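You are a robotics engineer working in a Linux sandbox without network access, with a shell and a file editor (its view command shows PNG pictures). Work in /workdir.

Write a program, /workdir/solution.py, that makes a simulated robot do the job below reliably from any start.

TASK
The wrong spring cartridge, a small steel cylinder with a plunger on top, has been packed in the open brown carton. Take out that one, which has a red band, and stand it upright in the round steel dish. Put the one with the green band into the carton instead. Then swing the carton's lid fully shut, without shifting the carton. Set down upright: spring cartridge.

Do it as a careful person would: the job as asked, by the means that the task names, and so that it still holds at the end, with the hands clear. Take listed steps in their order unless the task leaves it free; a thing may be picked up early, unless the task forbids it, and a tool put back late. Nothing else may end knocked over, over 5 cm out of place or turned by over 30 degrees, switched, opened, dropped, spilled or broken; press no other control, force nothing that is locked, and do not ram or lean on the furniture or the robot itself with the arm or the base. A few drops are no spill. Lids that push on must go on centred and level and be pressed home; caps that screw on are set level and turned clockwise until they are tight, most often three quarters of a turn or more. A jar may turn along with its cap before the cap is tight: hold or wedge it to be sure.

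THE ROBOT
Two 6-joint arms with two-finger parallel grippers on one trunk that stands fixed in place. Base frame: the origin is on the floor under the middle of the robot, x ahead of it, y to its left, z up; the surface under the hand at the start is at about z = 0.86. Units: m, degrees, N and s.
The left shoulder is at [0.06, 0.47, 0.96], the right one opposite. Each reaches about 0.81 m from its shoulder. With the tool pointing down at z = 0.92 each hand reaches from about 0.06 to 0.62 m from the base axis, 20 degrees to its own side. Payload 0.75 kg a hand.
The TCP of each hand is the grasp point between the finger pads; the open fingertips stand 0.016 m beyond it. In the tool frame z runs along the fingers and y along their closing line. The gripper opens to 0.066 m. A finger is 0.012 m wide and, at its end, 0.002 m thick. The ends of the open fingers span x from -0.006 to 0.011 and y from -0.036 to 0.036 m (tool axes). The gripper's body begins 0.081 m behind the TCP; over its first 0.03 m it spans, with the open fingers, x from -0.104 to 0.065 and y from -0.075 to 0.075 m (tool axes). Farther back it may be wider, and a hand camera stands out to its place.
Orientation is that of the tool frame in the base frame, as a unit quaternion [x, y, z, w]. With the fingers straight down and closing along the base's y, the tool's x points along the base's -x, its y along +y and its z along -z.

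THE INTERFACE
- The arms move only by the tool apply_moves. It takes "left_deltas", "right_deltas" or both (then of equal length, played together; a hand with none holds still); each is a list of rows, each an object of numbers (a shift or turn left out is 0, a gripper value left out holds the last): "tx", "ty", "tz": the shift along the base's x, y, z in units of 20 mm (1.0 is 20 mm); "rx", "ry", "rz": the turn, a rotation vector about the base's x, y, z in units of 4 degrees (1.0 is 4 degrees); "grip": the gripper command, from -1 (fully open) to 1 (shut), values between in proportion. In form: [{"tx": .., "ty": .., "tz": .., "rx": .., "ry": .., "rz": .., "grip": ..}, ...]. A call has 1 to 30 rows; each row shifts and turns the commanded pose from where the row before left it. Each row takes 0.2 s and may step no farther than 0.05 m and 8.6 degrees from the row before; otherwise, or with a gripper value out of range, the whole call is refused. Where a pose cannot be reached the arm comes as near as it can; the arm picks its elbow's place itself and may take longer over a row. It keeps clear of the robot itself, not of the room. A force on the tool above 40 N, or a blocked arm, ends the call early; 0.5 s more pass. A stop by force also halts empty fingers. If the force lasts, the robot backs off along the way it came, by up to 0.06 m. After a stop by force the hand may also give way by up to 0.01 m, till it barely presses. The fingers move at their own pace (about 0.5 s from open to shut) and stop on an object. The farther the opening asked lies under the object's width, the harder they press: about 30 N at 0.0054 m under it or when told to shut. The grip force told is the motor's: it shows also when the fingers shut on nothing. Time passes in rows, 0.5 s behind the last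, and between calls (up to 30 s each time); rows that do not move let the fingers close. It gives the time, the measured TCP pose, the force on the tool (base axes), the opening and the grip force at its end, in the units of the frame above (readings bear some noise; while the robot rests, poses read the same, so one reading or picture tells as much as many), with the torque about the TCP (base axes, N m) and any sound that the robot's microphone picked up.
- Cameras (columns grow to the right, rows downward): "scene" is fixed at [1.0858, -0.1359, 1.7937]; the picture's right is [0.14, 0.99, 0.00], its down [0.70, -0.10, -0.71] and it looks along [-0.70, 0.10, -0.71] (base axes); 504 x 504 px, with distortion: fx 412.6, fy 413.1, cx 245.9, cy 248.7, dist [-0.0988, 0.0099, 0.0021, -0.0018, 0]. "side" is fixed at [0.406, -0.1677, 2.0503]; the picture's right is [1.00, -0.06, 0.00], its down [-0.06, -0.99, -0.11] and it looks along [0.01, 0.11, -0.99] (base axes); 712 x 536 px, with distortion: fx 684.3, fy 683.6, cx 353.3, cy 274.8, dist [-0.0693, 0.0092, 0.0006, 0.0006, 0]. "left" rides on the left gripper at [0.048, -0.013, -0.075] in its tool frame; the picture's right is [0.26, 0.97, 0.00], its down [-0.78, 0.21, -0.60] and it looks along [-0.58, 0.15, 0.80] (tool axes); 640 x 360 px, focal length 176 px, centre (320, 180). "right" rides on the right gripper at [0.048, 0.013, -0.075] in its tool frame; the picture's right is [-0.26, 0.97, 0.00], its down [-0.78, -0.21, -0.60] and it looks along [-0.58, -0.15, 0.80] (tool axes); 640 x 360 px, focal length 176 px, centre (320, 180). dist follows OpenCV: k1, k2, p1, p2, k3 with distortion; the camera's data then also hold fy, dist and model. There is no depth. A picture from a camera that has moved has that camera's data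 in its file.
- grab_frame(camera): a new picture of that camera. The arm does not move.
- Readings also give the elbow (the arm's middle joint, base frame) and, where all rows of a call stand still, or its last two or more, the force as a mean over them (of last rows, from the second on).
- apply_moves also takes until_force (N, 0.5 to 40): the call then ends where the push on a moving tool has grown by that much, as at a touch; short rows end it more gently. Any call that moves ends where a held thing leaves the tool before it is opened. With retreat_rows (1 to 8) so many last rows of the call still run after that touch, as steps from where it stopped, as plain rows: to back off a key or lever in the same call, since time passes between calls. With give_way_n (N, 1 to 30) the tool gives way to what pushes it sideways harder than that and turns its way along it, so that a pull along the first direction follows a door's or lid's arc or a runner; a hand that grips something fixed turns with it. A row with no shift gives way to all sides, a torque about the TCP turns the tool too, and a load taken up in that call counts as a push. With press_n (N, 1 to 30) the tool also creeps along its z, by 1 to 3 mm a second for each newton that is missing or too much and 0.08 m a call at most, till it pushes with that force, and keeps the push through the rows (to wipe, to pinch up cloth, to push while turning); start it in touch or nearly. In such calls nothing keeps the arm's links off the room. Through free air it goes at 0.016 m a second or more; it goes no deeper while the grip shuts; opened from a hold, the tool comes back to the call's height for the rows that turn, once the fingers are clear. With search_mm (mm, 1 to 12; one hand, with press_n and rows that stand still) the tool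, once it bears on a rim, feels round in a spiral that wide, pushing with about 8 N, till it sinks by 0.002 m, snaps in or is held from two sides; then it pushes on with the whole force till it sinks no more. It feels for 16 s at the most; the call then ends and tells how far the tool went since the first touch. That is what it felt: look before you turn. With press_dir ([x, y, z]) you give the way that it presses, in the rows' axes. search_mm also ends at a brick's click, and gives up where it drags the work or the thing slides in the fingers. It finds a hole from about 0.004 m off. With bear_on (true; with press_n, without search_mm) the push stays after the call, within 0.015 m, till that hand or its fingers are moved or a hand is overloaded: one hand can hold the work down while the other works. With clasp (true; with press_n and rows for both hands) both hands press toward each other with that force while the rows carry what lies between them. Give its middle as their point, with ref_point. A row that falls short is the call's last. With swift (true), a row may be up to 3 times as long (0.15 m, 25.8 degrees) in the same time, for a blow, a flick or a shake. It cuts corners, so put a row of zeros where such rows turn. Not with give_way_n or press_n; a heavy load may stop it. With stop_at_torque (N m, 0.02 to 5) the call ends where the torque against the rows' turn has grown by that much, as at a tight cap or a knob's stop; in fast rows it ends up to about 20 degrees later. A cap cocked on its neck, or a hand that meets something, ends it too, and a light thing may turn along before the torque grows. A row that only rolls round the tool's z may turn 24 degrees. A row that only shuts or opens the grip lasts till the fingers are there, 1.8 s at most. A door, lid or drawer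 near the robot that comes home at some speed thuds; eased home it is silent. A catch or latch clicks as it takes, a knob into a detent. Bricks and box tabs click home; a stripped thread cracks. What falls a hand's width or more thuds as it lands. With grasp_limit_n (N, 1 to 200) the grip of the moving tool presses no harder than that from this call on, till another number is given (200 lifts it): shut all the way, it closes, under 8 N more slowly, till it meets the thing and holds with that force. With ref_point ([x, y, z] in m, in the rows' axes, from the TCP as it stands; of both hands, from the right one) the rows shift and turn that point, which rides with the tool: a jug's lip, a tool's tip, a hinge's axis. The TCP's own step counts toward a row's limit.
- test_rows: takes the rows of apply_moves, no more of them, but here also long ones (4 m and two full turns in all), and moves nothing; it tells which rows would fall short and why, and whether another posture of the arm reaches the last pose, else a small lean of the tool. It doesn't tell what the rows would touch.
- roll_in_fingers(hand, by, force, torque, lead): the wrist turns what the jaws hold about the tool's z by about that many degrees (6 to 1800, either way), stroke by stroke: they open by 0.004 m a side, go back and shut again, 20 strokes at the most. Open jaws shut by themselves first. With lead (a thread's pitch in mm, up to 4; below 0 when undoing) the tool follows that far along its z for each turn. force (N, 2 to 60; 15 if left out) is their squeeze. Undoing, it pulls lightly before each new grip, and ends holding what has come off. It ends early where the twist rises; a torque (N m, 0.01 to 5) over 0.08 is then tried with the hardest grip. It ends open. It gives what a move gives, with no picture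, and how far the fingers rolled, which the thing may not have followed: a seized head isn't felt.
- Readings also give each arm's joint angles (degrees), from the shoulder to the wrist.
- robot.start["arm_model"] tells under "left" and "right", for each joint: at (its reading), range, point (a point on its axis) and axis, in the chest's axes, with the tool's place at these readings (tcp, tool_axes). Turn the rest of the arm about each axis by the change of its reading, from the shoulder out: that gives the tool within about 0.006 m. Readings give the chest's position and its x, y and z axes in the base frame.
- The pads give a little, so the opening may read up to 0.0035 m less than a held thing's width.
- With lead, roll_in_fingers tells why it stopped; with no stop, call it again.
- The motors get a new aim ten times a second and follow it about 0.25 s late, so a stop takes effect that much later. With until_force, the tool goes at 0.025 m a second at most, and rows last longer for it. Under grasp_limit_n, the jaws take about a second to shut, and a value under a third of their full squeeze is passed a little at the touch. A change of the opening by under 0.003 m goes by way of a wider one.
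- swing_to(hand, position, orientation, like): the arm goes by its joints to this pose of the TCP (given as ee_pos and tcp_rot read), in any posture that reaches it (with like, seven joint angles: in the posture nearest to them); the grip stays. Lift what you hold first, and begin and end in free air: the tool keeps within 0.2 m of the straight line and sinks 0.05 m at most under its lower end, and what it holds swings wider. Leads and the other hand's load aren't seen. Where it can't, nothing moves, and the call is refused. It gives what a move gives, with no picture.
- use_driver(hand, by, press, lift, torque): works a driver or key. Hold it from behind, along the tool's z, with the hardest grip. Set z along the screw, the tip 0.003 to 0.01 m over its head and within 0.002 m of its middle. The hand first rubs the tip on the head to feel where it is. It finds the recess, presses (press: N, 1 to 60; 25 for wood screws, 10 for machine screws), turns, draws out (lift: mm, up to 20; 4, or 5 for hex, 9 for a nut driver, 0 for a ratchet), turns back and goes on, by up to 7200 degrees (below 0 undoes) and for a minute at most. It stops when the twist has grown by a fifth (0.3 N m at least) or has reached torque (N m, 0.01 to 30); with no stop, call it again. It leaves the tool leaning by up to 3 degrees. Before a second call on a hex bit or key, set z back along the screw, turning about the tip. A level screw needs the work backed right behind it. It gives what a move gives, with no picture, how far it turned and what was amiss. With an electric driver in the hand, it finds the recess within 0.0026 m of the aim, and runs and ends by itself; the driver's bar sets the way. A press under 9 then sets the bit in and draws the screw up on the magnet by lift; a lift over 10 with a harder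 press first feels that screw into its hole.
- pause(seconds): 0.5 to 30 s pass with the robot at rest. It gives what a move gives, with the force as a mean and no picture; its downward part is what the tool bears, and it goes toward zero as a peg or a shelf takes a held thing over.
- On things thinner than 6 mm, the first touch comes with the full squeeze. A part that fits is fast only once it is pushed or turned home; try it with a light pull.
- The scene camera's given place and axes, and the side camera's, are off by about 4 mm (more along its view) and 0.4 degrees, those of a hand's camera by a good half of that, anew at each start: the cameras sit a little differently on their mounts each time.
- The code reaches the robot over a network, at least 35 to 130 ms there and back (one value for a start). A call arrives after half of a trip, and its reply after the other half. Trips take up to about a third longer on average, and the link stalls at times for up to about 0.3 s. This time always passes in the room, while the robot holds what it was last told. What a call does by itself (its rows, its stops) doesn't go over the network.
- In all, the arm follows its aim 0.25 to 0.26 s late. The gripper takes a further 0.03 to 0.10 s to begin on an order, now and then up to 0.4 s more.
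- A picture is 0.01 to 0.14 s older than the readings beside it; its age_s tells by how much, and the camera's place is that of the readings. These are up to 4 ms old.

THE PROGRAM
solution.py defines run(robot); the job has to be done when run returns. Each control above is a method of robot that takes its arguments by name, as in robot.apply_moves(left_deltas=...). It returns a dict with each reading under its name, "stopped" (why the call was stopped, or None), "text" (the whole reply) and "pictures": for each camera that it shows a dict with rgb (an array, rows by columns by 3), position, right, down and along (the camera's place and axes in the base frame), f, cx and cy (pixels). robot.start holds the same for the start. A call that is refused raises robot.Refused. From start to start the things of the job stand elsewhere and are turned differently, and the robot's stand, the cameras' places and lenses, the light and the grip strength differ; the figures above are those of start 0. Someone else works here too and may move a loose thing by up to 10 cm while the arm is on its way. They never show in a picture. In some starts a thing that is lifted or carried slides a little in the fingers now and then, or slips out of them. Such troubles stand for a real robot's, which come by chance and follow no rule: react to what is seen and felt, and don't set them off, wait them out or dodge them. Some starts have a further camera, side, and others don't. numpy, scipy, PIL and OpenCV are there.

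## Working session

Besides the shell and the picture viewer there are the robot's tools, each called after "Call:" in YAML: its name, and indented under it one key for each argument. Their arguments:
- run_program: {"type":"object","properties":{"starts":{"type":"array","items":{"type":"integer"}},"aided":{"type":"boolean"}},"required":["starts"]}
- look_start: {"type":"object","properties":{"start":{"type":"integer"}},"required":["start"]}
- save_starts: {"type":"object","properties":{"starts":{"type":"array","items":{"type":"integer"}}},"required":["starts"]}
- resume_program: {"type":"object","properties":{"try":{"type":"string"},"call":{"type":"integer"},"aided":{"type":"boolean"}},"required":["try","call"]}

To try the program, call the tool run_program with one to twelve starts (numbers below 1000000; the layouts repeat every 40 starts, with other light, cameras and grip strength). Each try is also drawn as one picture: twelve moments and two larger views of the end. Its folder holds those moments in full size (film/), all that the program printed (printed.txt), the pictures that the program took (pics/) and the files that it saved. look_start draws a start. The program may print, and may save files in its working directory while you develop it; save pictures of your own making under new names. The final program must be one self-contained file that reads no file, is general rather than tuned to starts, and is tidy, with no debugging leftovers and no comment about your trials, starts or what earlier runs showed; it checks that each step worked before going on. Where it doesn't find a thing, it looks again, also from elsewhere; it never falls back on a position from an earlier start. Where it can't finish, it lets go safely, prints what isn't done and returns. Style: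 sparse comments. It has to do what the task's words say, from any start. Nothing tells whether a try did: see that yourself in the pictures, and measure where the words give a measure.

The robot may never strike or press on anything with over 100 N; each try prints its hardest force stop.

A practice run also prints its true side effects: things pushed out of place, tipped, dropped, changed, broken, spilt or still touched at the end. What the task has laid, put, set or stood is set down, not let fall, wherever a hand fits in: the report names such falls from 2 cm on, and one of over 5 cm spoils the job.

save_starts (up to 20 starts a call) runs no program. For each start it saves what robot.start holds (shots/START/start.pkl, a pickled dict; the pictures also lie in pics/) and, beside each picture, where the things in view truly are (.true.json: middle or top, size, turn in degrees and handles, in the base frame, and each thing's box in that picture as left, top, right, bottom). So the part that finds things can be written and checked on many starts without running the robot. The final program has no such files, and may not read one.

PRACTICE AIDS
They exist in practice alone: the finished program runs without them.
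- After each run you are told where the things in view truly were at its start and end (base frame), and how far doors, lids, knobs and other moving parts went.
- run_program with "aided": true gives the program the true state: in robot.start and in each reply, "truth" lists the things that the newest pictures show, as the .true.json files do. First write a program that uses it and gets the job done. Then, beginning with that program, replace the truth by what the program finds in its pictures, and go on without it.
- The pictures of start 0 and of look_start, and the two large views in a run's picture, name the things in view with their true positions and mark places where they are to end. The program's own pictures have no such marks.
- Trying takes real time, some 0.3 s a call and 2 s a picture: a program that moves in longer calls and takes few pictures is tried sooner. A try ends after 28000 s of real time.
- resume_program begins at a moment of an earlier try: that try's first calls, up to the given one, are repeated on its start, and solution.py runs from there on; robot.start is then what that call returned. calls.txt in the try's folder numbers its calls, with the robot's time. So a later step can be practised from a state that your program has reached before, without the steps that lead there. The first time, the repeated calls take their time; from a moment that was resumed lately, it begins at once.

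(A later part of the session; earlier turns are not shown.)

```bash
cd /workdir && ls && cat build.sh && wc -l src/* && cat src/a_base.py src/b_see.py
```

```text
__pycache__
br.py
build.sh
cam.py
common.py
crop.py
geo.py
grip.py
head.py
mont.py
mv.py
o1
o2
old
pics
runs
shots
solution.py
src
start0
summ.py
t_blob.py
t_cal.py
t_dish.py
t_fit.py
t_glob.py
t_hand.py
t_plan.py
t_show.py
v
vw.py
z.py
#!/bin/bash
cd /workdir; cat src/a_base.py src/b_see.py src/b2_things.py src/b3_cart.py src/c_plan.py src/d_arm.py src/e_job.py > solution.py
[ "$1" = final ] || cat src/x_debug.py >> solution.py
python -m py_compile solution.py
   50 src/a_base.py
  146 src/b2_things.py
  108 src/b3_cart.py
  113 src/b_see.py
  149 src/c_plan.py
   87 src/d_arm.py
  309 src/e_job.py
  107 src/x_debug.py
 1069 total
"""Swap the spring cartridge in the carton for the right one, then shut the lid.

A pose is (x, y, z, yaw, lean, tilt) of the TCP; the carton is (x, y, yaw, lid angle). Units: m and degrees.
"""
import itertools
from types import SimpleNamespace

import cv2
import numpy as np
from scipy.spatial.transform import Rotation

TABLE = 0.86
UP = np.array([0.0, 0.0, 1.0])

# Carton: half length, half width, height, card thickness, lid length. The hinge is on its +y side.
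HX, HY, HIGH, CARD, LID = 0.119, 0.0825, 0.112, 0.003, 0.166
DISH_RADIUS, DISH_HIGH, DISH_INNER, DISH_FLOOR = 0.075, 0.042, 0.063, 0.014
# Cartridge: (radius, from, to) of its foot, body and plunger head, along its axis from its middle.
MIDDLE, BODY, BAND = 0.016, 0.011, 0.004
PARTS = ((0.013, -MIDDLE, -0.011), (BODY, -MIDDLE, 0.011), (0.006, 0.021, 0.024))

SHOULDER = {'left': np.array([0.06, 0.47, 0.96]), 'right': np.array([0.06, -0.47, 0.96])}
UPPER_ARM, FOREARM, WRIST, MAX_GAP, OPEN = 0.3058, 0.3, 0.2, 0.066, 0.046
# Tool frame: where a held cartridge's middle belongs, the fingertips, the camera, a place in its clear view.
PINCH, TIP, CAMERA, SIGHT = np.array([[0.002, 0, 0.013], [0.002, 0, 0.016], [0.048, 0, -0.075], [0.005, 0, 0.17]])
ROOM = 0.02
LEANS, TILTS, NONE = np.arange(-48, 49, 4), (-12, -6, 0, 6, 12), (0,)


class Failed(Exception):
    pass


def unit(v):
    return v / np.maximum(np.linalg.norm(v, axis=-1, keepdims=True), 1e-9)


def turn(axis, degrees):
    return Rotation.from_euler(axis, degrees, degrees=True).as_matrix()


def tool_axes(angles):
    """All zero is fingers down. Lean swings their tips out toward the heading yaw, tilt swings them sideways."""
    return turn('ZYX', np.asarray(angles) * (1, -1, 1)) * (-1, 1, -1)


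def grid(*ranges):
    return np.stack(np.meshgrid(*ranges, indexing='ij'), -1).reshape(-1, len(ranges))


class View:
    """A picture with its camera. Given the arm that carries the camera, the fingers are left out."""

    def __init__(self, picture, arm=None):
        self.rgb = np.asarray(picture['rgb'])[..., :3].astype(np.float32) / 255
        self.position = np.array(picture['position'], float)
        self.axes = np.array([picture['right'], picture['down'], picture['along']], float)
        self.focal = np.array([picture['f'], picture.get('fy') or picture['f']])
        self.centre = np.array([picture['cx'], picture['cy']])
        self.dist = picture.get('dist')
        self.free = np.ones(self.rgb.shape[:2], np.float32)
        self.fields = {}
        if arm is not None:
            self.tcp = arm.position - arm.shift
            self.move(arm.shift, arm.twist)
            for piece in finger_pieces(arm.gap):
                outline = self.pixels(piece @ arm.axes.T + arm.position)
                cv2.fillConvexPoly(self.free, cv2.convexHull(outline.round().astype(np.int32)), 0)

    def move(self, shift, twist):
        """Shift the camera, and turn it about the TCP."""
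        self.position = self.tcp + shift + twist @ (self.position - self.tcp)
        self.tcp, self.axes = self.tcp + shift, self.axes @ twist.T

    def pixels(self, points):
        local = ((points - self.position).reshape(-1, 3) @ self.axes.T).reshape(np.shape(points))
        flat = local[..., :2] / np.maximum(local[..., 2:], 1e-3)
        if self.dist is not None:
            k1, k2, p1, p2, k3 = self.dist
            x, y = flat[..., 0], flat[..., 1]
            r2 = np.minimum(x * x + y * y, 2)
            gain = 1 + r2 * (k1 + r2 * (k2 + r2 * k3))
            flat = np.stack([x * gain + 2 * p1 * x * y + p2 * (r2 + 2 * x * x),
                             y * gain + 2 * p2 * x * y + p1 * (r2 + 2 * y * y)], -1)
        return flat * self.focal + self.centre

    def sample(self, image, pixels):
        flat = np.clip(pixels, -50, 5000).astype(np.float32).reshape(-1, pixels.shape[-2], 2)
        values = np.concatenate([cv2.remap(image, flat[i:i + 30000], None, cv2.INTER_LINEAR)
                                 for i in range(0, len(flat), 30000)])
        return values.reshape(pixels.shape[:-1] + image.shape[2:])

    def tones(self, blur=0.6):
        """Log brightness, red against green, and yellow against blue."""
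        r, g, b = cv2.split(np.log(cv2.GaussianBlur(self.rgb, (0, 0), blur) + 0.12))
        return cv2.merge([(r + g + b) / 3, r - g, (r + g) / 2 - b])

    def field(self, blur):
        """Edge strength, saturating toward 1, as a vector at twice the edge's angle."""
        if blur not in self.fields:
            tones = self.tones() * np.float32([1, 2.5, 2])
            gx, gy = (cv2.Scharr(tones, cv2.CV_32F, *order, scale=1 / 32) for order in ((1, 0), (0, 1)))
            xx, yy, xy = (gx * gx).sum(-1), (gy * gy).sum(-1), (gx * gy).sum(-1)
            size = np.sqrt(xx + yy) + 1e-6
            scale = cv2.erode(self.free, np.ones((5, 5))) / (size * (size + 0.06))
            field = cv2.merge([(yy - xx) * scale, -2 * xy * scale])
            self.fields[blur] = cv2.GaussianBlur(field, (0, 0), blur) * (1 + blur / 2) if blur else field
        return self.fields[blur]

    def match(self, points, directions, blur):
        """How well the picture's edges run through the points along the directions (-1 to 1 each)."""
        pixels = self.pixels(points)
        dx, dy = np.moveaxis(unit(self.pixels(points + 0.001 * directions) - pixels), -1, 0)
        field = self.sample(self.field(blur), pixels)
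        return field[..., 0] * (dx * dx - dy * dy) + field[..., 1] * 2 * dx * dy

    def sees(self, points):
        return self.sample(self.free, self.pixels(points).reshape(1, -1, 2)).reshape(np.shape(points)[:-1]) > 0.99


def finger_pieces(gap):
    """Corners of convex pieces that cover the fingers in the hand camera's picture (tool frame)."""
    rings = ((-75, -2, 18, 26), (-53, -14, 27, 25), (-47, -12, 27, 25), (-33, -9, 18, 20), (13, -3, 8, 2))
    return [np.array([(x, side * (gap * 500 + y), z) for z, low, high, thick in pair
                      for x in (low, high) for y in (0.5, thick + 1)]) / 1000
            for side in (-1, 1) for pair in zip(rings, rings[1:])]


def climb(score, start, spread, rounds=10, count=160):
    """Maximise score (of a batch of parameter rows) by sampling round the best rows, again and again."""
    random = np.random.default_rng(0)
    mean = best = np.array(start, float)
    shape = np.diag(np.array(spread, float))
    for _ in range(rounds):
        trials = mean + random.standard_normal((count, len(shape))) @ shape
        trials[0] = best
        scores = score(trials)
        elite = trials[np.argsort(-scores)[:count // 8]]
        shape = (elite - mean) / np.sqrt(len(elite))
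        best, mean = elite[0], elite.mean(0)
    return best, float(scores.max())


def line_points(corners, spacing):
    """Points and directions along a chain of corners."""
    points, directions = [], []
    for a, b in zip(np.array(corners[:-1], float), np.array(corners[1:], float)):
        count = max(2, round(np.linalg.norm(b - a) / spacing))
        points.append(a + np.outer((np.arange(count) + 0.5) / count, b - a))
        directions.append(np.tile(unit(b - a), (count, 1)))
    return np.vstack(points), np.vstack(directions)


def ring_points(radius, height, count):
    angles = np.arange(count) * 2 * np.pi / count
    cos, sin = np.cos(angles), np.sin(angles)
    return np.c_[radius * cos, radius * sin, np.full(count, height)], np.c_[-sin, cos, 0 * cos]


def joined(parts):
    return tuple(np.vstack(column) for column in zip(*parts))
```

```bash
cd /workdir && cat src/b2_things.py src/b3_cart.py
```

```text
def lid_point(x, along, angle, out=0.0):
    """A point on the lid, in the carton's frame."""
    cos, sin = np.cos(np.radians(angle)), np.sin(np.radians(angle))
    return np.stack(np.broadcast_arrays(x, HY - along * cos + out * sin, HIGH + along * sin + out * cos), -1)


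def hidden_by_carton(points, eye, lid):
    """Which points (carton frame) the walls or the lid hide from the eye."""
    x, y, z = HX - CARD / 2, HY - CARD / 2, HIGH - 0.001
    faces = [((-x, s * y, -CARD), (2 * x, 0, 0), (0, 0, z + CARD)) for s in (-1, 1)]
    faces += [((s * x, -y, -CARD), (0, 2 * y, 0), (0, 0, z + CARD)) for s in (-1, 1)]
    hinge = lid_point(-x, 0, lid, 0.001)
    faces.append((hinge, (2 * x, 0, 0), lid_point(-x, LID - CARD, lid, 0.001) - hinge))
    rays = eye - points
    hidden = np.zeros(rays.shape[:-1], bool)
    for corner, a, b in np.array(faces, float):
        normal = np.cross(a, b)
        share = (corner - points) @ normal / (rays @ normal + 1e-12)
        hit = points + share[..., None] * rays - corner
        within = np.maximum(abs(hit @ a / (a @ a) - 0.5), abs(hit @ b / (b @ b) - 0.5)) < 0.5
        hidden |= (share > 0) & (share < 1) & within
    return hidden


def box_edges(spacing):
    """The box's rims, corners and floor edges. Tabs line the front corners, and the end walls stand a little higher."""
    x, y, z, tab = HX - CARD, HY - CARD, HIGH + CARD, HY - 2 * CARD
    half = [[(0, -HY, 0), (HX, -HY, 0), (HX, HY, 0), (0, HY, 0)],
            [(HX, -HY, 0), (HX, -HY, z), (HX, HY, z), (HX, HY, 0)],
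            [(tab, -tab, CARD), (x, -tab, CARD), (x, y, CARD), (0, y, CARD)],
            [(x, -HY, z), (x, HY, z)], [(x, y, CARD), (x, y, HIGH)], [(0, y, HIGH), (x, y, HIGH)],
            [(0, -HY, HIGH), (x, -HY, HIGH)], [(0, -y, CARD), (tab, -y, CARD)]]
    return joined(line_points(np.array(chain) * (side, 1, 1), spacing) for chain in half for side in (-1, 1))


def lid_edges(angle, spacing):
    return line_points([lid_point(x, along, angle, CARD) for x, along in ((-HX, 0), (-HX, LID), (HX, LID), (HX, 0))], spacing)


def carton_frame(points, carton):
    return (points - (carton[0], carton[1], TABLE)) @ turn('z', carton[2])


def in_sight(view, edges, carton):
    keep = ~hidden_by_carton(edges[0], carton_frame(view.position, carton), carton[3])
    return edges[0][keep], edges[1][keep]


def on_table(edges, rows):
    """The edges set on the table at each row's x, y and yaw."""
    axes = turn('z', rows[:, 2:3]).reshape(-1, 3, 3).transpose(0, 2, 1)
    return edges[0] @ axes + np.c_[rows[:, :2], np.full(len(rows), TABLE)][:, None], edges[1] @ axes


def peaks(rows, scores, count, apart):
    """Indices of the best rows that lie apart from each other."""
    found, scores = [], scores.copy()
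    for _ in range(count):
        found.append(int(np.argmax(scores)))
        scores[np.linalg.norm(rows[:, :2] - rows[found[-1], :2], axis=1) < apart] = -np.inf
    return found


def in_batches(score, rows, size=2000):
    return np.concatenate([score(rows[i:i + size]) for i in range(0, len(rows), size)])


def lid_angle(views, carton):
    angles = np.arange(20, 176, 1.0)
    scores = np.zeros(len(angles))
    for view, (i, angle) in itertools.product(views, enumerate(angles)):
        points, directions = on_table(lid_edges(angle, 0.01), np.array([carton[:3]]))
        scores[i] += view.match(points, directions, 1.5).mean()
    return angles[np.argmax(scores)]


def find_carton(views, near=None):
    """(x, y, yaw, lid angle) of the carton, and how well it fits."""
    def scorer(guess, spacing, blur, with_lid, used):
        edges = joined([box_edges(spacing)] + [lid_edges(guess[3], spacing)] * with_lid)
        shown = [(view, in_sight(view, edges, guess)) for view in used]
        return lambda rows: np.mean([view.match(*on_table(e, rows), blur).mean(1) for view, e in shown], 0)

    if near is None:
        guess = (0.45, 0.0, 0.0, 110.0)
        rows = grid(np.arange(0.25, 0.7, 0.01), np.arange(-0.35, 0.3, 0.01), np.arange(-30, 31, 6))
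    else:
        guess = near
        rows = grid(np.arange(-0.12, 0.121, 0.01), np.arange(-0.12, 0.121, 0.01), np.arange(-24, 25, 6)) + near[:3]
    scores = in_batches(scorer(guess, 0.04, 2.5, False, views), rows)
    fits = []
    for i in peaks(rows, scores, 4, 0.025):
        row, _ = climb(scorer((*rows[i], guess[3]), 0.02, 1.5, False, views), rows[i], (0.006, 0.006, 3), 5, 80)
        carton = (*row, lid_angle(views, row))
        each = [climb(scorer(carton, 0.01, 0.7, True, [view]), row, (0.004, 0.004, 1), 5, 64) for view in views]
        fits.append((np.r_[np.mean([row for row, _ in each], 0), carton[3]], np.mean([fit for _, fit in each])))
    return max(fits, key=lambda fit: fit[1])


def dish_edges(count):
    return joined([ring_points(DISH_RADIUS, DISH_HIGH, count), ring_points(DISH_INNER, DISH_FLOOR, count * 2 // 3)])


def find_dish(views, near=None, within=0.13):
    """(x, y) of the dish, and how well it fits."""
    edges = dish_edges(36)

    def scorer(blur, used):
        def score(rows):
            points = edges[0] + np.c_[rows, np.full(len(rows), TABLE)][:, None]
            return np.mean([view.match(points, edges[1], blur).mean(1) for view in used], 0)
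        return score

    if near is None:
        rows = grid(np.arange(0.15, 0.7, 0.006), np.arange(-0.7, 0.3, 0.006))
    else:
        rows = grid(*[np.arange(-within, within, 0.005)] * 2) + near
    fits = []
    for i in peaks(rows, in_batches(scorer(2, views), rows), 4, 0.02):
        each = [climb(scorer(0.7, [view]), rows[i], (0.005, 0.005), 5, 64) for view in views]
        weights = np.maximum([fit for _, fit in each], 0.01) ** 2
        fits.append((np.average([row for row, _ in each], 0, weights), np.mean([fit for _, fit in each])))
    return max(fits, key=lambda fit: fit[1])


def fit_hand(view, edges, spread):
    """The shift and turn of the hand about its TCP that lay the edges on the picture, and how well they fit."""
    pivot = view.position - view.tcp

    def scorer(guess, blur):
        def unmoved(rows):
            back = Rotation.from_rotvec(rows[:, 3:], degrees=True).as_matrix()
            return (edges[0] - view.position - rows[:, None, :3]) @ back + view.position, edges[1] @ back

        count = max(view.sees(unmoved(guess[None])[0]).sum(), 30)
        return lambda rows: (view.match(*unmoved(rows), blur).sum(1) / count
                             - 0.002 * ((rows / spread) ** 2).sum(1))

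    spread = np.array(spread)
    row = np.zeros(6)
    for blur, share, count in ((5, 1, 400), (2, 0.35, 160), (0.7, 0.12, 120)):
        row, fit = climb(scorer(row, blur), row, share * spread, 10, count)
    spun = Rotation.from_rotvec(row[3:], degrees=True).as_matrix()
    return row[:3] + pivot - spun @ pivot, spun, fit


def across(axis):
    """Two unit vectors square to the axis and to each other."""
    first = unit(np.cross(axis, (0.31, 0.95, 0.02)))
    return first, np.cross(axis, first)


def blob_scores(view, middles):
    """How much each place looks like a small steel thing alone on wood or card."""
    tones = view.tones(0.8)
    first, second = across(unit(middles - view.position))

    def disc(radius, count):
        offsets = ring_points(radius, 0, count)[0]
        return view.pixels(middles[:, None] + offsets[:, :1] * first[:, None] + offsets[:, 1:2] * second[:, None])

    inner, outer = disc(0.007, 6), disc(0.026, 12)
    inside, around = view.sample(tones, inner), view.sample(tones, outer)
    ground = np.median(around, 1, keepdims=True)
    warm = np.float32([0, 0.5, 1])
    cooler = np.quantile(around @ warm, 0.25, axis=1) - (inside @ warm).mean(1)
    stands_out = np.minimum(np.abs(inside - ground)[..., 0], 0.4).mean(1)
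    untidy = np.quantile(np.abs(around - ground)[..., 0], 0.65, axis=1)
    seen = view.sample(view.free, inner).min(1) * (view.sample(view.free, outer).mean(1) > 0.6)
    return seen * (cooler + 0.3 * stands_out - 0.6 * untidy)


def likely_spots(views, world, near=None, within=0.14, count=4):
    """Middles of what may be cartridges on the bench or in the carton, likeliest first, with their scores."""
    if near is None:
        xy = grid(np.arange(0.17, 0.62, 0.004), np.arange(-0.62, 0.3, 0.004))
    else:
        xy = grid(*[np.arange(-within, within, 0.003)] * 2) + near[:2]
    middles = np.c_[xy, np.full(len(xy), TABLE + MIDDLE)]
    carton = world.carton
    total = np.zeros(len(xy))
    for view in views:
        scores = in_batches(lambda rows: blob_scores(view, rows), middles, 10000)
        scores[hidden_by_carton(carton_frame(middles, carton), carton_frame(view.position, carton), carton[3])] = 0
        scores = np.maximum(scores, 0).astype(np.float32).reshape(len(np.unique(xy[:, 0])), -1)
        slack = cv2.dilate(scores, np.ones((5, 5))) if len(views) > 1 else scores
        total += (0.7 * slack + 0.3 * scores).ravel() / len(views)
    x, y, _ = np.abs(carton_frame(middles, carton)).T
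    total[(np.linalg.norm(xy - world.dish, axis=1) < DISH_RADIUS) | (np.abs(np.maximum(x - HX, y - HY)) < 0.012)] = 0
    return [(middles[i], total[i]) for i in peaks(middles, total, count, 0.03)]


def cartridge_edges(eye):
    """The edges of a cartridge that an eye at this place (in its own frame) sees."""
    (foot, bottom, foot_top), (_, _, top), (head, _, head_top) = PARTS
    parts = [ring_points(head, head_top, 20)] + [ring_points(BODY, z, 28) for z in (top, BAND, -BAND)]
    corners = ring_points(foot / np.cos(np.pi / 6), foot_top if eye[2] > 0 else bottom, 6)[0]
    parts.append(line_points(np.vstack([corners, corners[:1]]), 0.003))
    if abs(unit(eye)[2]) < 0.8:
        side = BODY * unit(np.cross(UP, eye))
        parts += [line_points([s * side + foot_top * UP, s * side + top * UP], 0.003) for s in (-1, 1)]
    points, directions = joined(parts)
    rays = points[:, None] + np.arange(0.002, 0.05, 0.001)[:, None] * unit(eye - points)[:, None]
    radius, height = np.hypot(rays[..., 0], rays[..., 1]), rays[..., 2]
    hidden = np.any([(radius < r - 3e-4) & (height > low) & (height < high) for r, low, high in PARTS], (0, 2))
    return points[~hidden], directions[~hidden]


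def fit_cartridge(view, middle, axis, within=0.015, depth=0.006, tilt=5.0):
    """Middle and axis of the cartridge near the given ones, and how well it fits."""
    base = np.c_[(*across(axis), axis)]
    sight = unit(middle - view.position)
    shifts = np.array([*across(sight), sight])

    def pose(rows):
        leaning = Rotation.from_rotvec(rows[:, 3:5] @ base.T[:2], degrees=True).as_matrix()
        return middle + rows[:, :3] @ shifts, leaning @ base @ turn('z', rows[:, 5:]).reshape(-1, 3, 3)

    def scorer(guess, blur):
        (centre,), (axes,) = pose(guess[None])
        points, directions = cartridge_edges((view.position - centre) @ axes)
        count = max(view.sees(points @ axes.T + centre).sum(), 0.7 * len(points))

        def score(rows):
            centres, frames = pose(rows)
            frames = frames.transpose(0, 2, 1)
            unlikely = (rows[:, 2] / depth) ** 2 + (rows[:, 3:5] ** 2).sum(1) / tilt ** 2
            return view.match(points @ frames + centres[:, None], directions @ frames, blur).sum(1) / count - 0.004 * unlikely
        return score

    pixel = np.linalg.norm(middle - view.position) / view.focal[0]
    steps = np.arange(-within, within + 1e-6, 1.3 * pixel)
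    rows = grid(steps, steps, [0], [0], [0], [0])
    fits = []
    for i, spin in itertools.product(peaks(rows, in_batches(scorer(np.zeros(6), 1.0), rows), 3, 0.004), (-15, 15)):
        row = rows[i] + (0, 0, 0, 0, 0, spin)
        fits.append(climb(scorer(row, 0.8), row, (pixel, pixel, depth * 0.7, tilt * 0.7, tilt * 0.7, 10), 7, 96))
    row = max(fits, key=lambda fit: fit[1])[0]
    row, fit = climb(scorer(row, 0), row, (pixel / 2, pixel / 2, 0.002, 2, 2, 4), 10, 128)
    (centre,), (axes,) = pose(row[None])
    return centre, axes[:, 2], fit


def band_redness(view, middle, axis):
    """Red against green on the band, beside the bare steel above and below it."""
    toward = view.position - middle
    facing = unit(toward - (toward @ axis) * axis)
    arc = np.radians(np.arange(-50, 51, 10))[:, None]
    ring = middle + BODY * (np.cos(arc) * facing + np.sin(arc) * np.cross(axis, facing))
    tone = view.tones(0.4)[..., 1].copy()
    below, band, above = (view.sample(tone, view.pixels(ring + h * axis)) for h in (-0.008, 0, 0.008))
    return float(np.median(band - (below + above) / 2))
```

```bash
cd /workdir && cat src/c_plan.py src/d_arm.py
```

```text
def box_points(low, high, step=11):
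    """Points along the edges of a box."""
    points = grid(*[np.linspace(a, b, int(np.ceil((b - a) / step)) + 1) for a, b in zip(low, high)])
    return points[((points == low) | (points == high)).sum(1) >= 2]


def hand_points(hand, gap):
    """Points on the gripper's rail, body, cameras and fingers, in its tool frame."""
    parts = [box_points((-18, -75, -101), (18, 75, -75)),
             box_points((-38, -20, -135), (28, 20, -92), 22),
             box_points((-22, -30, -215), (22, 30, -135), 30),
             box_points((-8, -8, -8), (8, 8, 8), 16) @ turn('y', -36).T + (54, 13 if hand == 'right' else -13, -83),
             box_points((-21, -21, -13), (21, 21, 13), 14) @ turn('y', 25).T + (-83, 0, -117)]
    for z, low, high, thick in ((-58, -29, 26, 27), (-42, -26, 26, 25), (-14, -15, 16, 14), (16, -4, 8, 2)):
        parts.append([(x, side * (gap * 500 + y), z) for x in (low, high) for y in (0, thick) for side in (-1, 1)])
    return np.vstack(parts) / 1000


def box_distance(*beyond):
    """Signed distance from a box, given how far beyond its faces the points lie along each axis."""
    outside = np.sqrt(sum(np.maximum(b, 0) ** 2 for b in beyond))
    return outside + np.minimum(np.maximum.reduce(beyond), 0)


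def clearance(points, world):
    """Least distance of each set of points from the carton's walls, its lid with the flaps, and the dish."""
    x, y, z = np.moveaxis(carton_frame(points, world.carton).astype(np.float32), -1, 0)
    x, y, z = np.abs(x), y - HY, z - HIGH
    cos, sin = float(np.cos(np.radians(world.carton[3]))), float(np.sin(np.radians(world.carton[3])))
    along, inward = z * sin - y * cos, -z * cos - y * sin
    flaps = np.abs(inward - 0.012) - 0.012
    radius = np.linalg.norm(points[..., :2] - world.dish, axis=-1)
    return np.minimum.reduce([
        box_distance(np.abs(box_distance(x - HX, np.abs(y + HY) - HY) + 0.0015) - 0.0025, z - 0.001),
        box_distance(x - HX, np.abs(along - LID / 2) - LID / 2, np.abs(inward) - CARD),
        box_distance(x - 0.072, np.abs(along - 0.161) - CARD, flaps),
        box_distance(np.abs(x - 0.115) - CARD, np.abs(along - 0.085) - 0.068, flaps),
        box_distance(np.abs(radius - DISH_RADIUS + 0.006) - 0.006, z + HIGH - DISH_HIGH)]).min(-1)


def posture(hand, position, axes):
    """How far the arm stays inside its reach and its joints' ranges (10 degrees count as 0.01), and its forearm."""
    z = axes[..., 2]
    wrist = position - WRIST * z - SHOULDER[hand]
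    span = np.linalg.norm(wrist, axis=-1, keepdims=True)
    out = unit(wrist * (1, 1, 0))
    bend = (UPPER_ARM ** 2 + span ** 2 - FOREARM ** 2) / (2 * UPPER_ARM * span)
    rise = np.arcsin(wrist[..., 2:] / span) + np.arccos(np.clip(bend, -1, 1))
    forearm = unit(wrist - UPPER_ARM * (np.cos(rise) * out + np.sin(rise) * UP))
    hinge = unit(np.cross(forearm, z))
    pitch, roll, twist = (np.degrees(np.arccos(np.clip((a * b).sum(-1), -1, 1)))
                          for a, b in ((forearm, z), (hinge, axes[..., 1]), (hinge, np.cross(UP, out))))
    bracket = 0.083 * z - 0.085 * axes[..., 0]
    to_forearm = np.linalg.norm(bracket - np.minimum((bracket * forearm).sum(-1, keepdims=True), 0) * forearm, axis=-1)
    margin = np.minimum.reduce([0.594 - span[..., 0], span[..., 0] - 0.2, to_forearm - 0.065,
                                (119 - pitch) / 1000, (pitch - 15) / 1000, (164 - roll) / 1000, (78 - twist) / 1000])
    return margin, (SHOULDER[hand] + wrist)[:, None] - np.arange(0, 0.25, 0.03)[:, None] * forearm[:, None]


def rate(arm, poses, world, gap=OPEN, enough=ROOM):
    """The room round the hand, its load and the forearm at each pose, up to enough. Out of reach rates below zero."""
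    axes = tool_axes(poses[:, 3:])
    margin, forearm = posture(arm.hand, poses[:, :3] - arm.shift, arm.twist.T @ axes)
    rating = np.where(margin < 0, 5 * margin - 0.03, 0.1 * np.minimum(margin - 0.01, 0))
    near = margin > -0.005
    frames, origins = axes[near].transpose(0, 2, 1), poses[near, None, :3]
    cloud = hand_points(arm.hand, gap) @ frames + origins
    room = [clearance(cloud, world), clearance(forearm[near], world) - 0.03, 3 * (cloud[..., 2].min(1) - TABLE)]
    if arm.load is not None:
        room.append(clearance(np.array([arm.load.middle - 0.008 * arm.load.axis]) @ frames + origins, world) - 0.017)
    rating[near] += np.minimum(np.minimum.reduce(room), enough)
    return rating


def roomiest(arm, world, spot, anchor, ranges, wish, costs, refine=True):
    """The best pose that brings the anchor (tool frame) to the spot, and its rating.

    Ranges, wish and costs are of yaw, lean, tilt and a shift of the spot in x and y.
    """
    low, high = np.array([(min(values), max(values)) for values in ranges]).T

    def poses(rows):
        return np.c_[spot + rows[:, 3:] @ np.eye(2, 3) - tool_axes(rows[:, :3]) @ anchor, rows[:, :3]]

    def score(rows):
        rows = np.clip(rows, low, high)
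        rating = rate(arm, poses(rows), world) - np.abs(rows - wish) @ costs
        if anchor[2] > 0.1:
            eyes = poses(rows)[:, :3] + tool_axes(rows[:, :3]) @ CAMERA
            rating -= ROOM * hidden_by_carton(*(carton_frame(p, world.carton) for p in (spot - 0.02 * UP, eyes)), world.carton[3])
        return rating

    rows = grid(*ranges)
    scores = score(rows)
    row, rating = rows[np.argmax(scores)], scores.max()
    if refine:
        row, rating = climb(score, row, (5, 2, 3, 0.005, 0.005), 6, 80)
    return poses(np.clip(row, low, high)[None])[0], rating


def yaws_at(arm, spot):
    x, y = (spot - SHOULDER[arm.hand])[:2]
    return np.degrees(np.arctan2(y, x)) + np.arange(-160, 161, 10)


def way_out(arm, pose, world):
    """Poses from this one up to above the carton's rim, each as clear of everything as it can be."""
    path = [pose]
    while path[-1][2] < TABLE + HIGH + 0.05:
        last = path[-1]
        sideways = (0,) if len(path) < 3 else (-0.005, 0, 0.005)
        steps = grid((-0.012, -0.006, -0.003, 0, 0.003, 0.006, 0.012), sideways, (0.015,), (-5, 0, 5), (-3, 0, 3), (-2, 0, 2))
        if rate(arm, last[None] + (0, 0, 0.015, 0, 0, 0), world)[0] > ROOM - 1e-4:
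            steps = np.array([[0, 0, 0.015, 0, 0, 0]])
        effort = np.abs(steps) @ (0.04, 0.06, 0, 4e-5, 1.6e-4, 1.6e-4)
        steps[:, :3] = steps[:, :3] @ turn('z', last[3]).T
        path.append((last + steps)[np.argmax(rate(arm, last + steps, world) - effort)])


def between(corners):
    """Poses in short steps along the straight lines through the corners."""
    path = [corners[0]]
    for a, b in zip(corners, corners[1:]):
        count = int(np.ceil(max(np.linalg.norm((b - a)[:3]) / 0.03, np.linalg.norm((b - a)[3:]) / 7)))
        path.extend(np.linspace(a, b, count + 1)[1:])


def route(arm, goal, world):
    """The way from the arm's pose to the goal: straight, or else round by a place nearer to its shoulder."""
    start = arm.pose
    gap = arm.gap + 0.003
    enough = rate(arm, np.array([start, goal]), world, gap).min() - 0.003
    ways = []
    for back, rise, share in [(0, 0, None), *itertools.product((0, 0.06, 0.14), (0.03, 0.08), (0.5, 0, 1))]:
        corners = [start, goal]
        if share is not None:
            via = start + share * (goal - start)
            via[:3] += back * unit((SHOULDER[arm.hand] - via[:3]) * (1, 1, 0))
            via[2] = max(start[2], goal[2]) + rise if min(start[2], goal[2]) > 1.1 else min(start[2], goal[2]) + rise
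            corners[1:1] = [np.r_[via[:3], end[3], via[4:]] for end in (start, goal)]
        path = between(corners)
        ways.append((rate(arm, path, world, gap).min(), path))
        if ways[-1][0] > enough:
            break
    return max(ways, key=lambda way: way[0])[1]


class Arm:
    """One arm. Its soft joints trail the aim, and the hand lies off its readings by a shift and a twist."""

    def __init__(self, robot, hand):
        self.robot, self.hand = robot, hand
        self.shift, self.twist = np.zeros(3), np.eye(3)
        self.load = None
        self.read(robot.start)
        self.aim = self.reading
        angles = Rotation.from_matrix(self.axes * (-1, 1, -1)).as_euler('ZYX', degrees=True) * (1, -1, 1)
        self.home = self.pose = np.r_[self.position, angles]

    def read(self, reply):
        self.reading = np.array(reply[self.hand + '_ee_pos']), Rotation.from_quat(reply[self.hand + '_tcp_rot'])
        self.gap = reply[self.hand + '_finger_gap']

    @property
    def position(self):
        return self.reading[0] + self.shift

    @property
    def axes(self):
        return self.twist @ self.reading[1].as_matrix()

    def as_read(self, pose):
        return pose[:3] - self.shift, Rotation.from_matrix(self.twist.T @ tool_axes(pose[3:]))

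    def send(self, aims, step=0.035, gap=None, rest=1, **options):
        """Move the aim through (position, rotation) pairs. Returns why it stopped early, or None."""
        rows = []
        for aim in aims:
            shift, spin = aim[0] - self.aim[0], (aim[1] * self.aim[1].inv()).as_rotvec(degrees=True)
            count = max(1, int(np.ceil(max(np.linalg.norm(shift) / step, np.linalg.norm(spin) / 8))))
            values = np.r_[shift / 0.02, spin / 4] / count
            rows += [dict(zip(('tx', 'ty', 'tz', 'rx', 'ry', 'rz'), values.tolist())) for _ in range(count)]
            self.aim = aim
        rows += [{'tx': 0.0} for _ in range(rest)]
        if gap is not None:
            rows[0]['grip'] = 1 - 2 * gap / MAX_GAP
        for first in range(0, len(rows), 30):
            reply = self.robot.apply_moves(**{self.hand + '_deltas': rows[first:first + 30]}, **options)
            self.read(reply)
            if reply['stopped']:
                self.aim = self.reading
                return reply['stopped']
        return None

    def follow(self, path, **options):
        self.pose = path[-1]
        return self.send([self.as_read(pose) for pose in path], **options)

    def reach(self, pose, within=0.003, tries=4):
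        """Move the aim by what is missing, till the hand is at the pose. Returns how far off it ends."""
        self.pose = pose
        position, rotation = self.as_read(pose)
        for tried in itertools.count():
            shift, spin = position - self.reading[0], rotation * self.reading[1].inv()
            off = max(np.linalg.norm(shift), 0.06 * spin.magnitude())
            if off < within or tried == tries:
                return off
            lead = np.clip(self.aim[0] + shift - position, -0.015, (0.015, 0.015, 0.03))
            lead_spin = np.clip((spin * self.aim[1] * rotation.inv()).as_rotvec(), -0.1, 0.1)
            self.send([(position + lead, Rotation.from_rotvec(lead_spin) * rotation)], step=0.012)

    def touch_down(self, height, doubt=0.004, stalls=2):
        """Sink in short steps till the hand stalls within doubt of this height, or is that far below it."""
        stalled = 0
        for _ in range(16):
            above = self.position[2] - height
            if above < -doubt or stalled == stalls:
                return
            step = np.clip(above - doubt, 0.0025, 0.008)
            self.send([(self.aim[0] - step * UP, self.aim[1])], step=0.004)
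            stalled = stalled + 1 if above < doubt and height + above - self.position[2] < 0.001 else 0

    def grip(self, gap):
        self.send([], gap=gap, rest=3)

    def look(self):
        return View(self.robot.grab_frame(camera=self.hand)['pictures'][self.hand], self)

    def correct(self, view, shift, twist):
        """Take up the height and the twist that a picture showed; the rest of the shift is the landmark's."""
        view.move(shift * UP, twist)
        self.shift, self.twist = self.shift + shift * UP, twist @ self.twist
```

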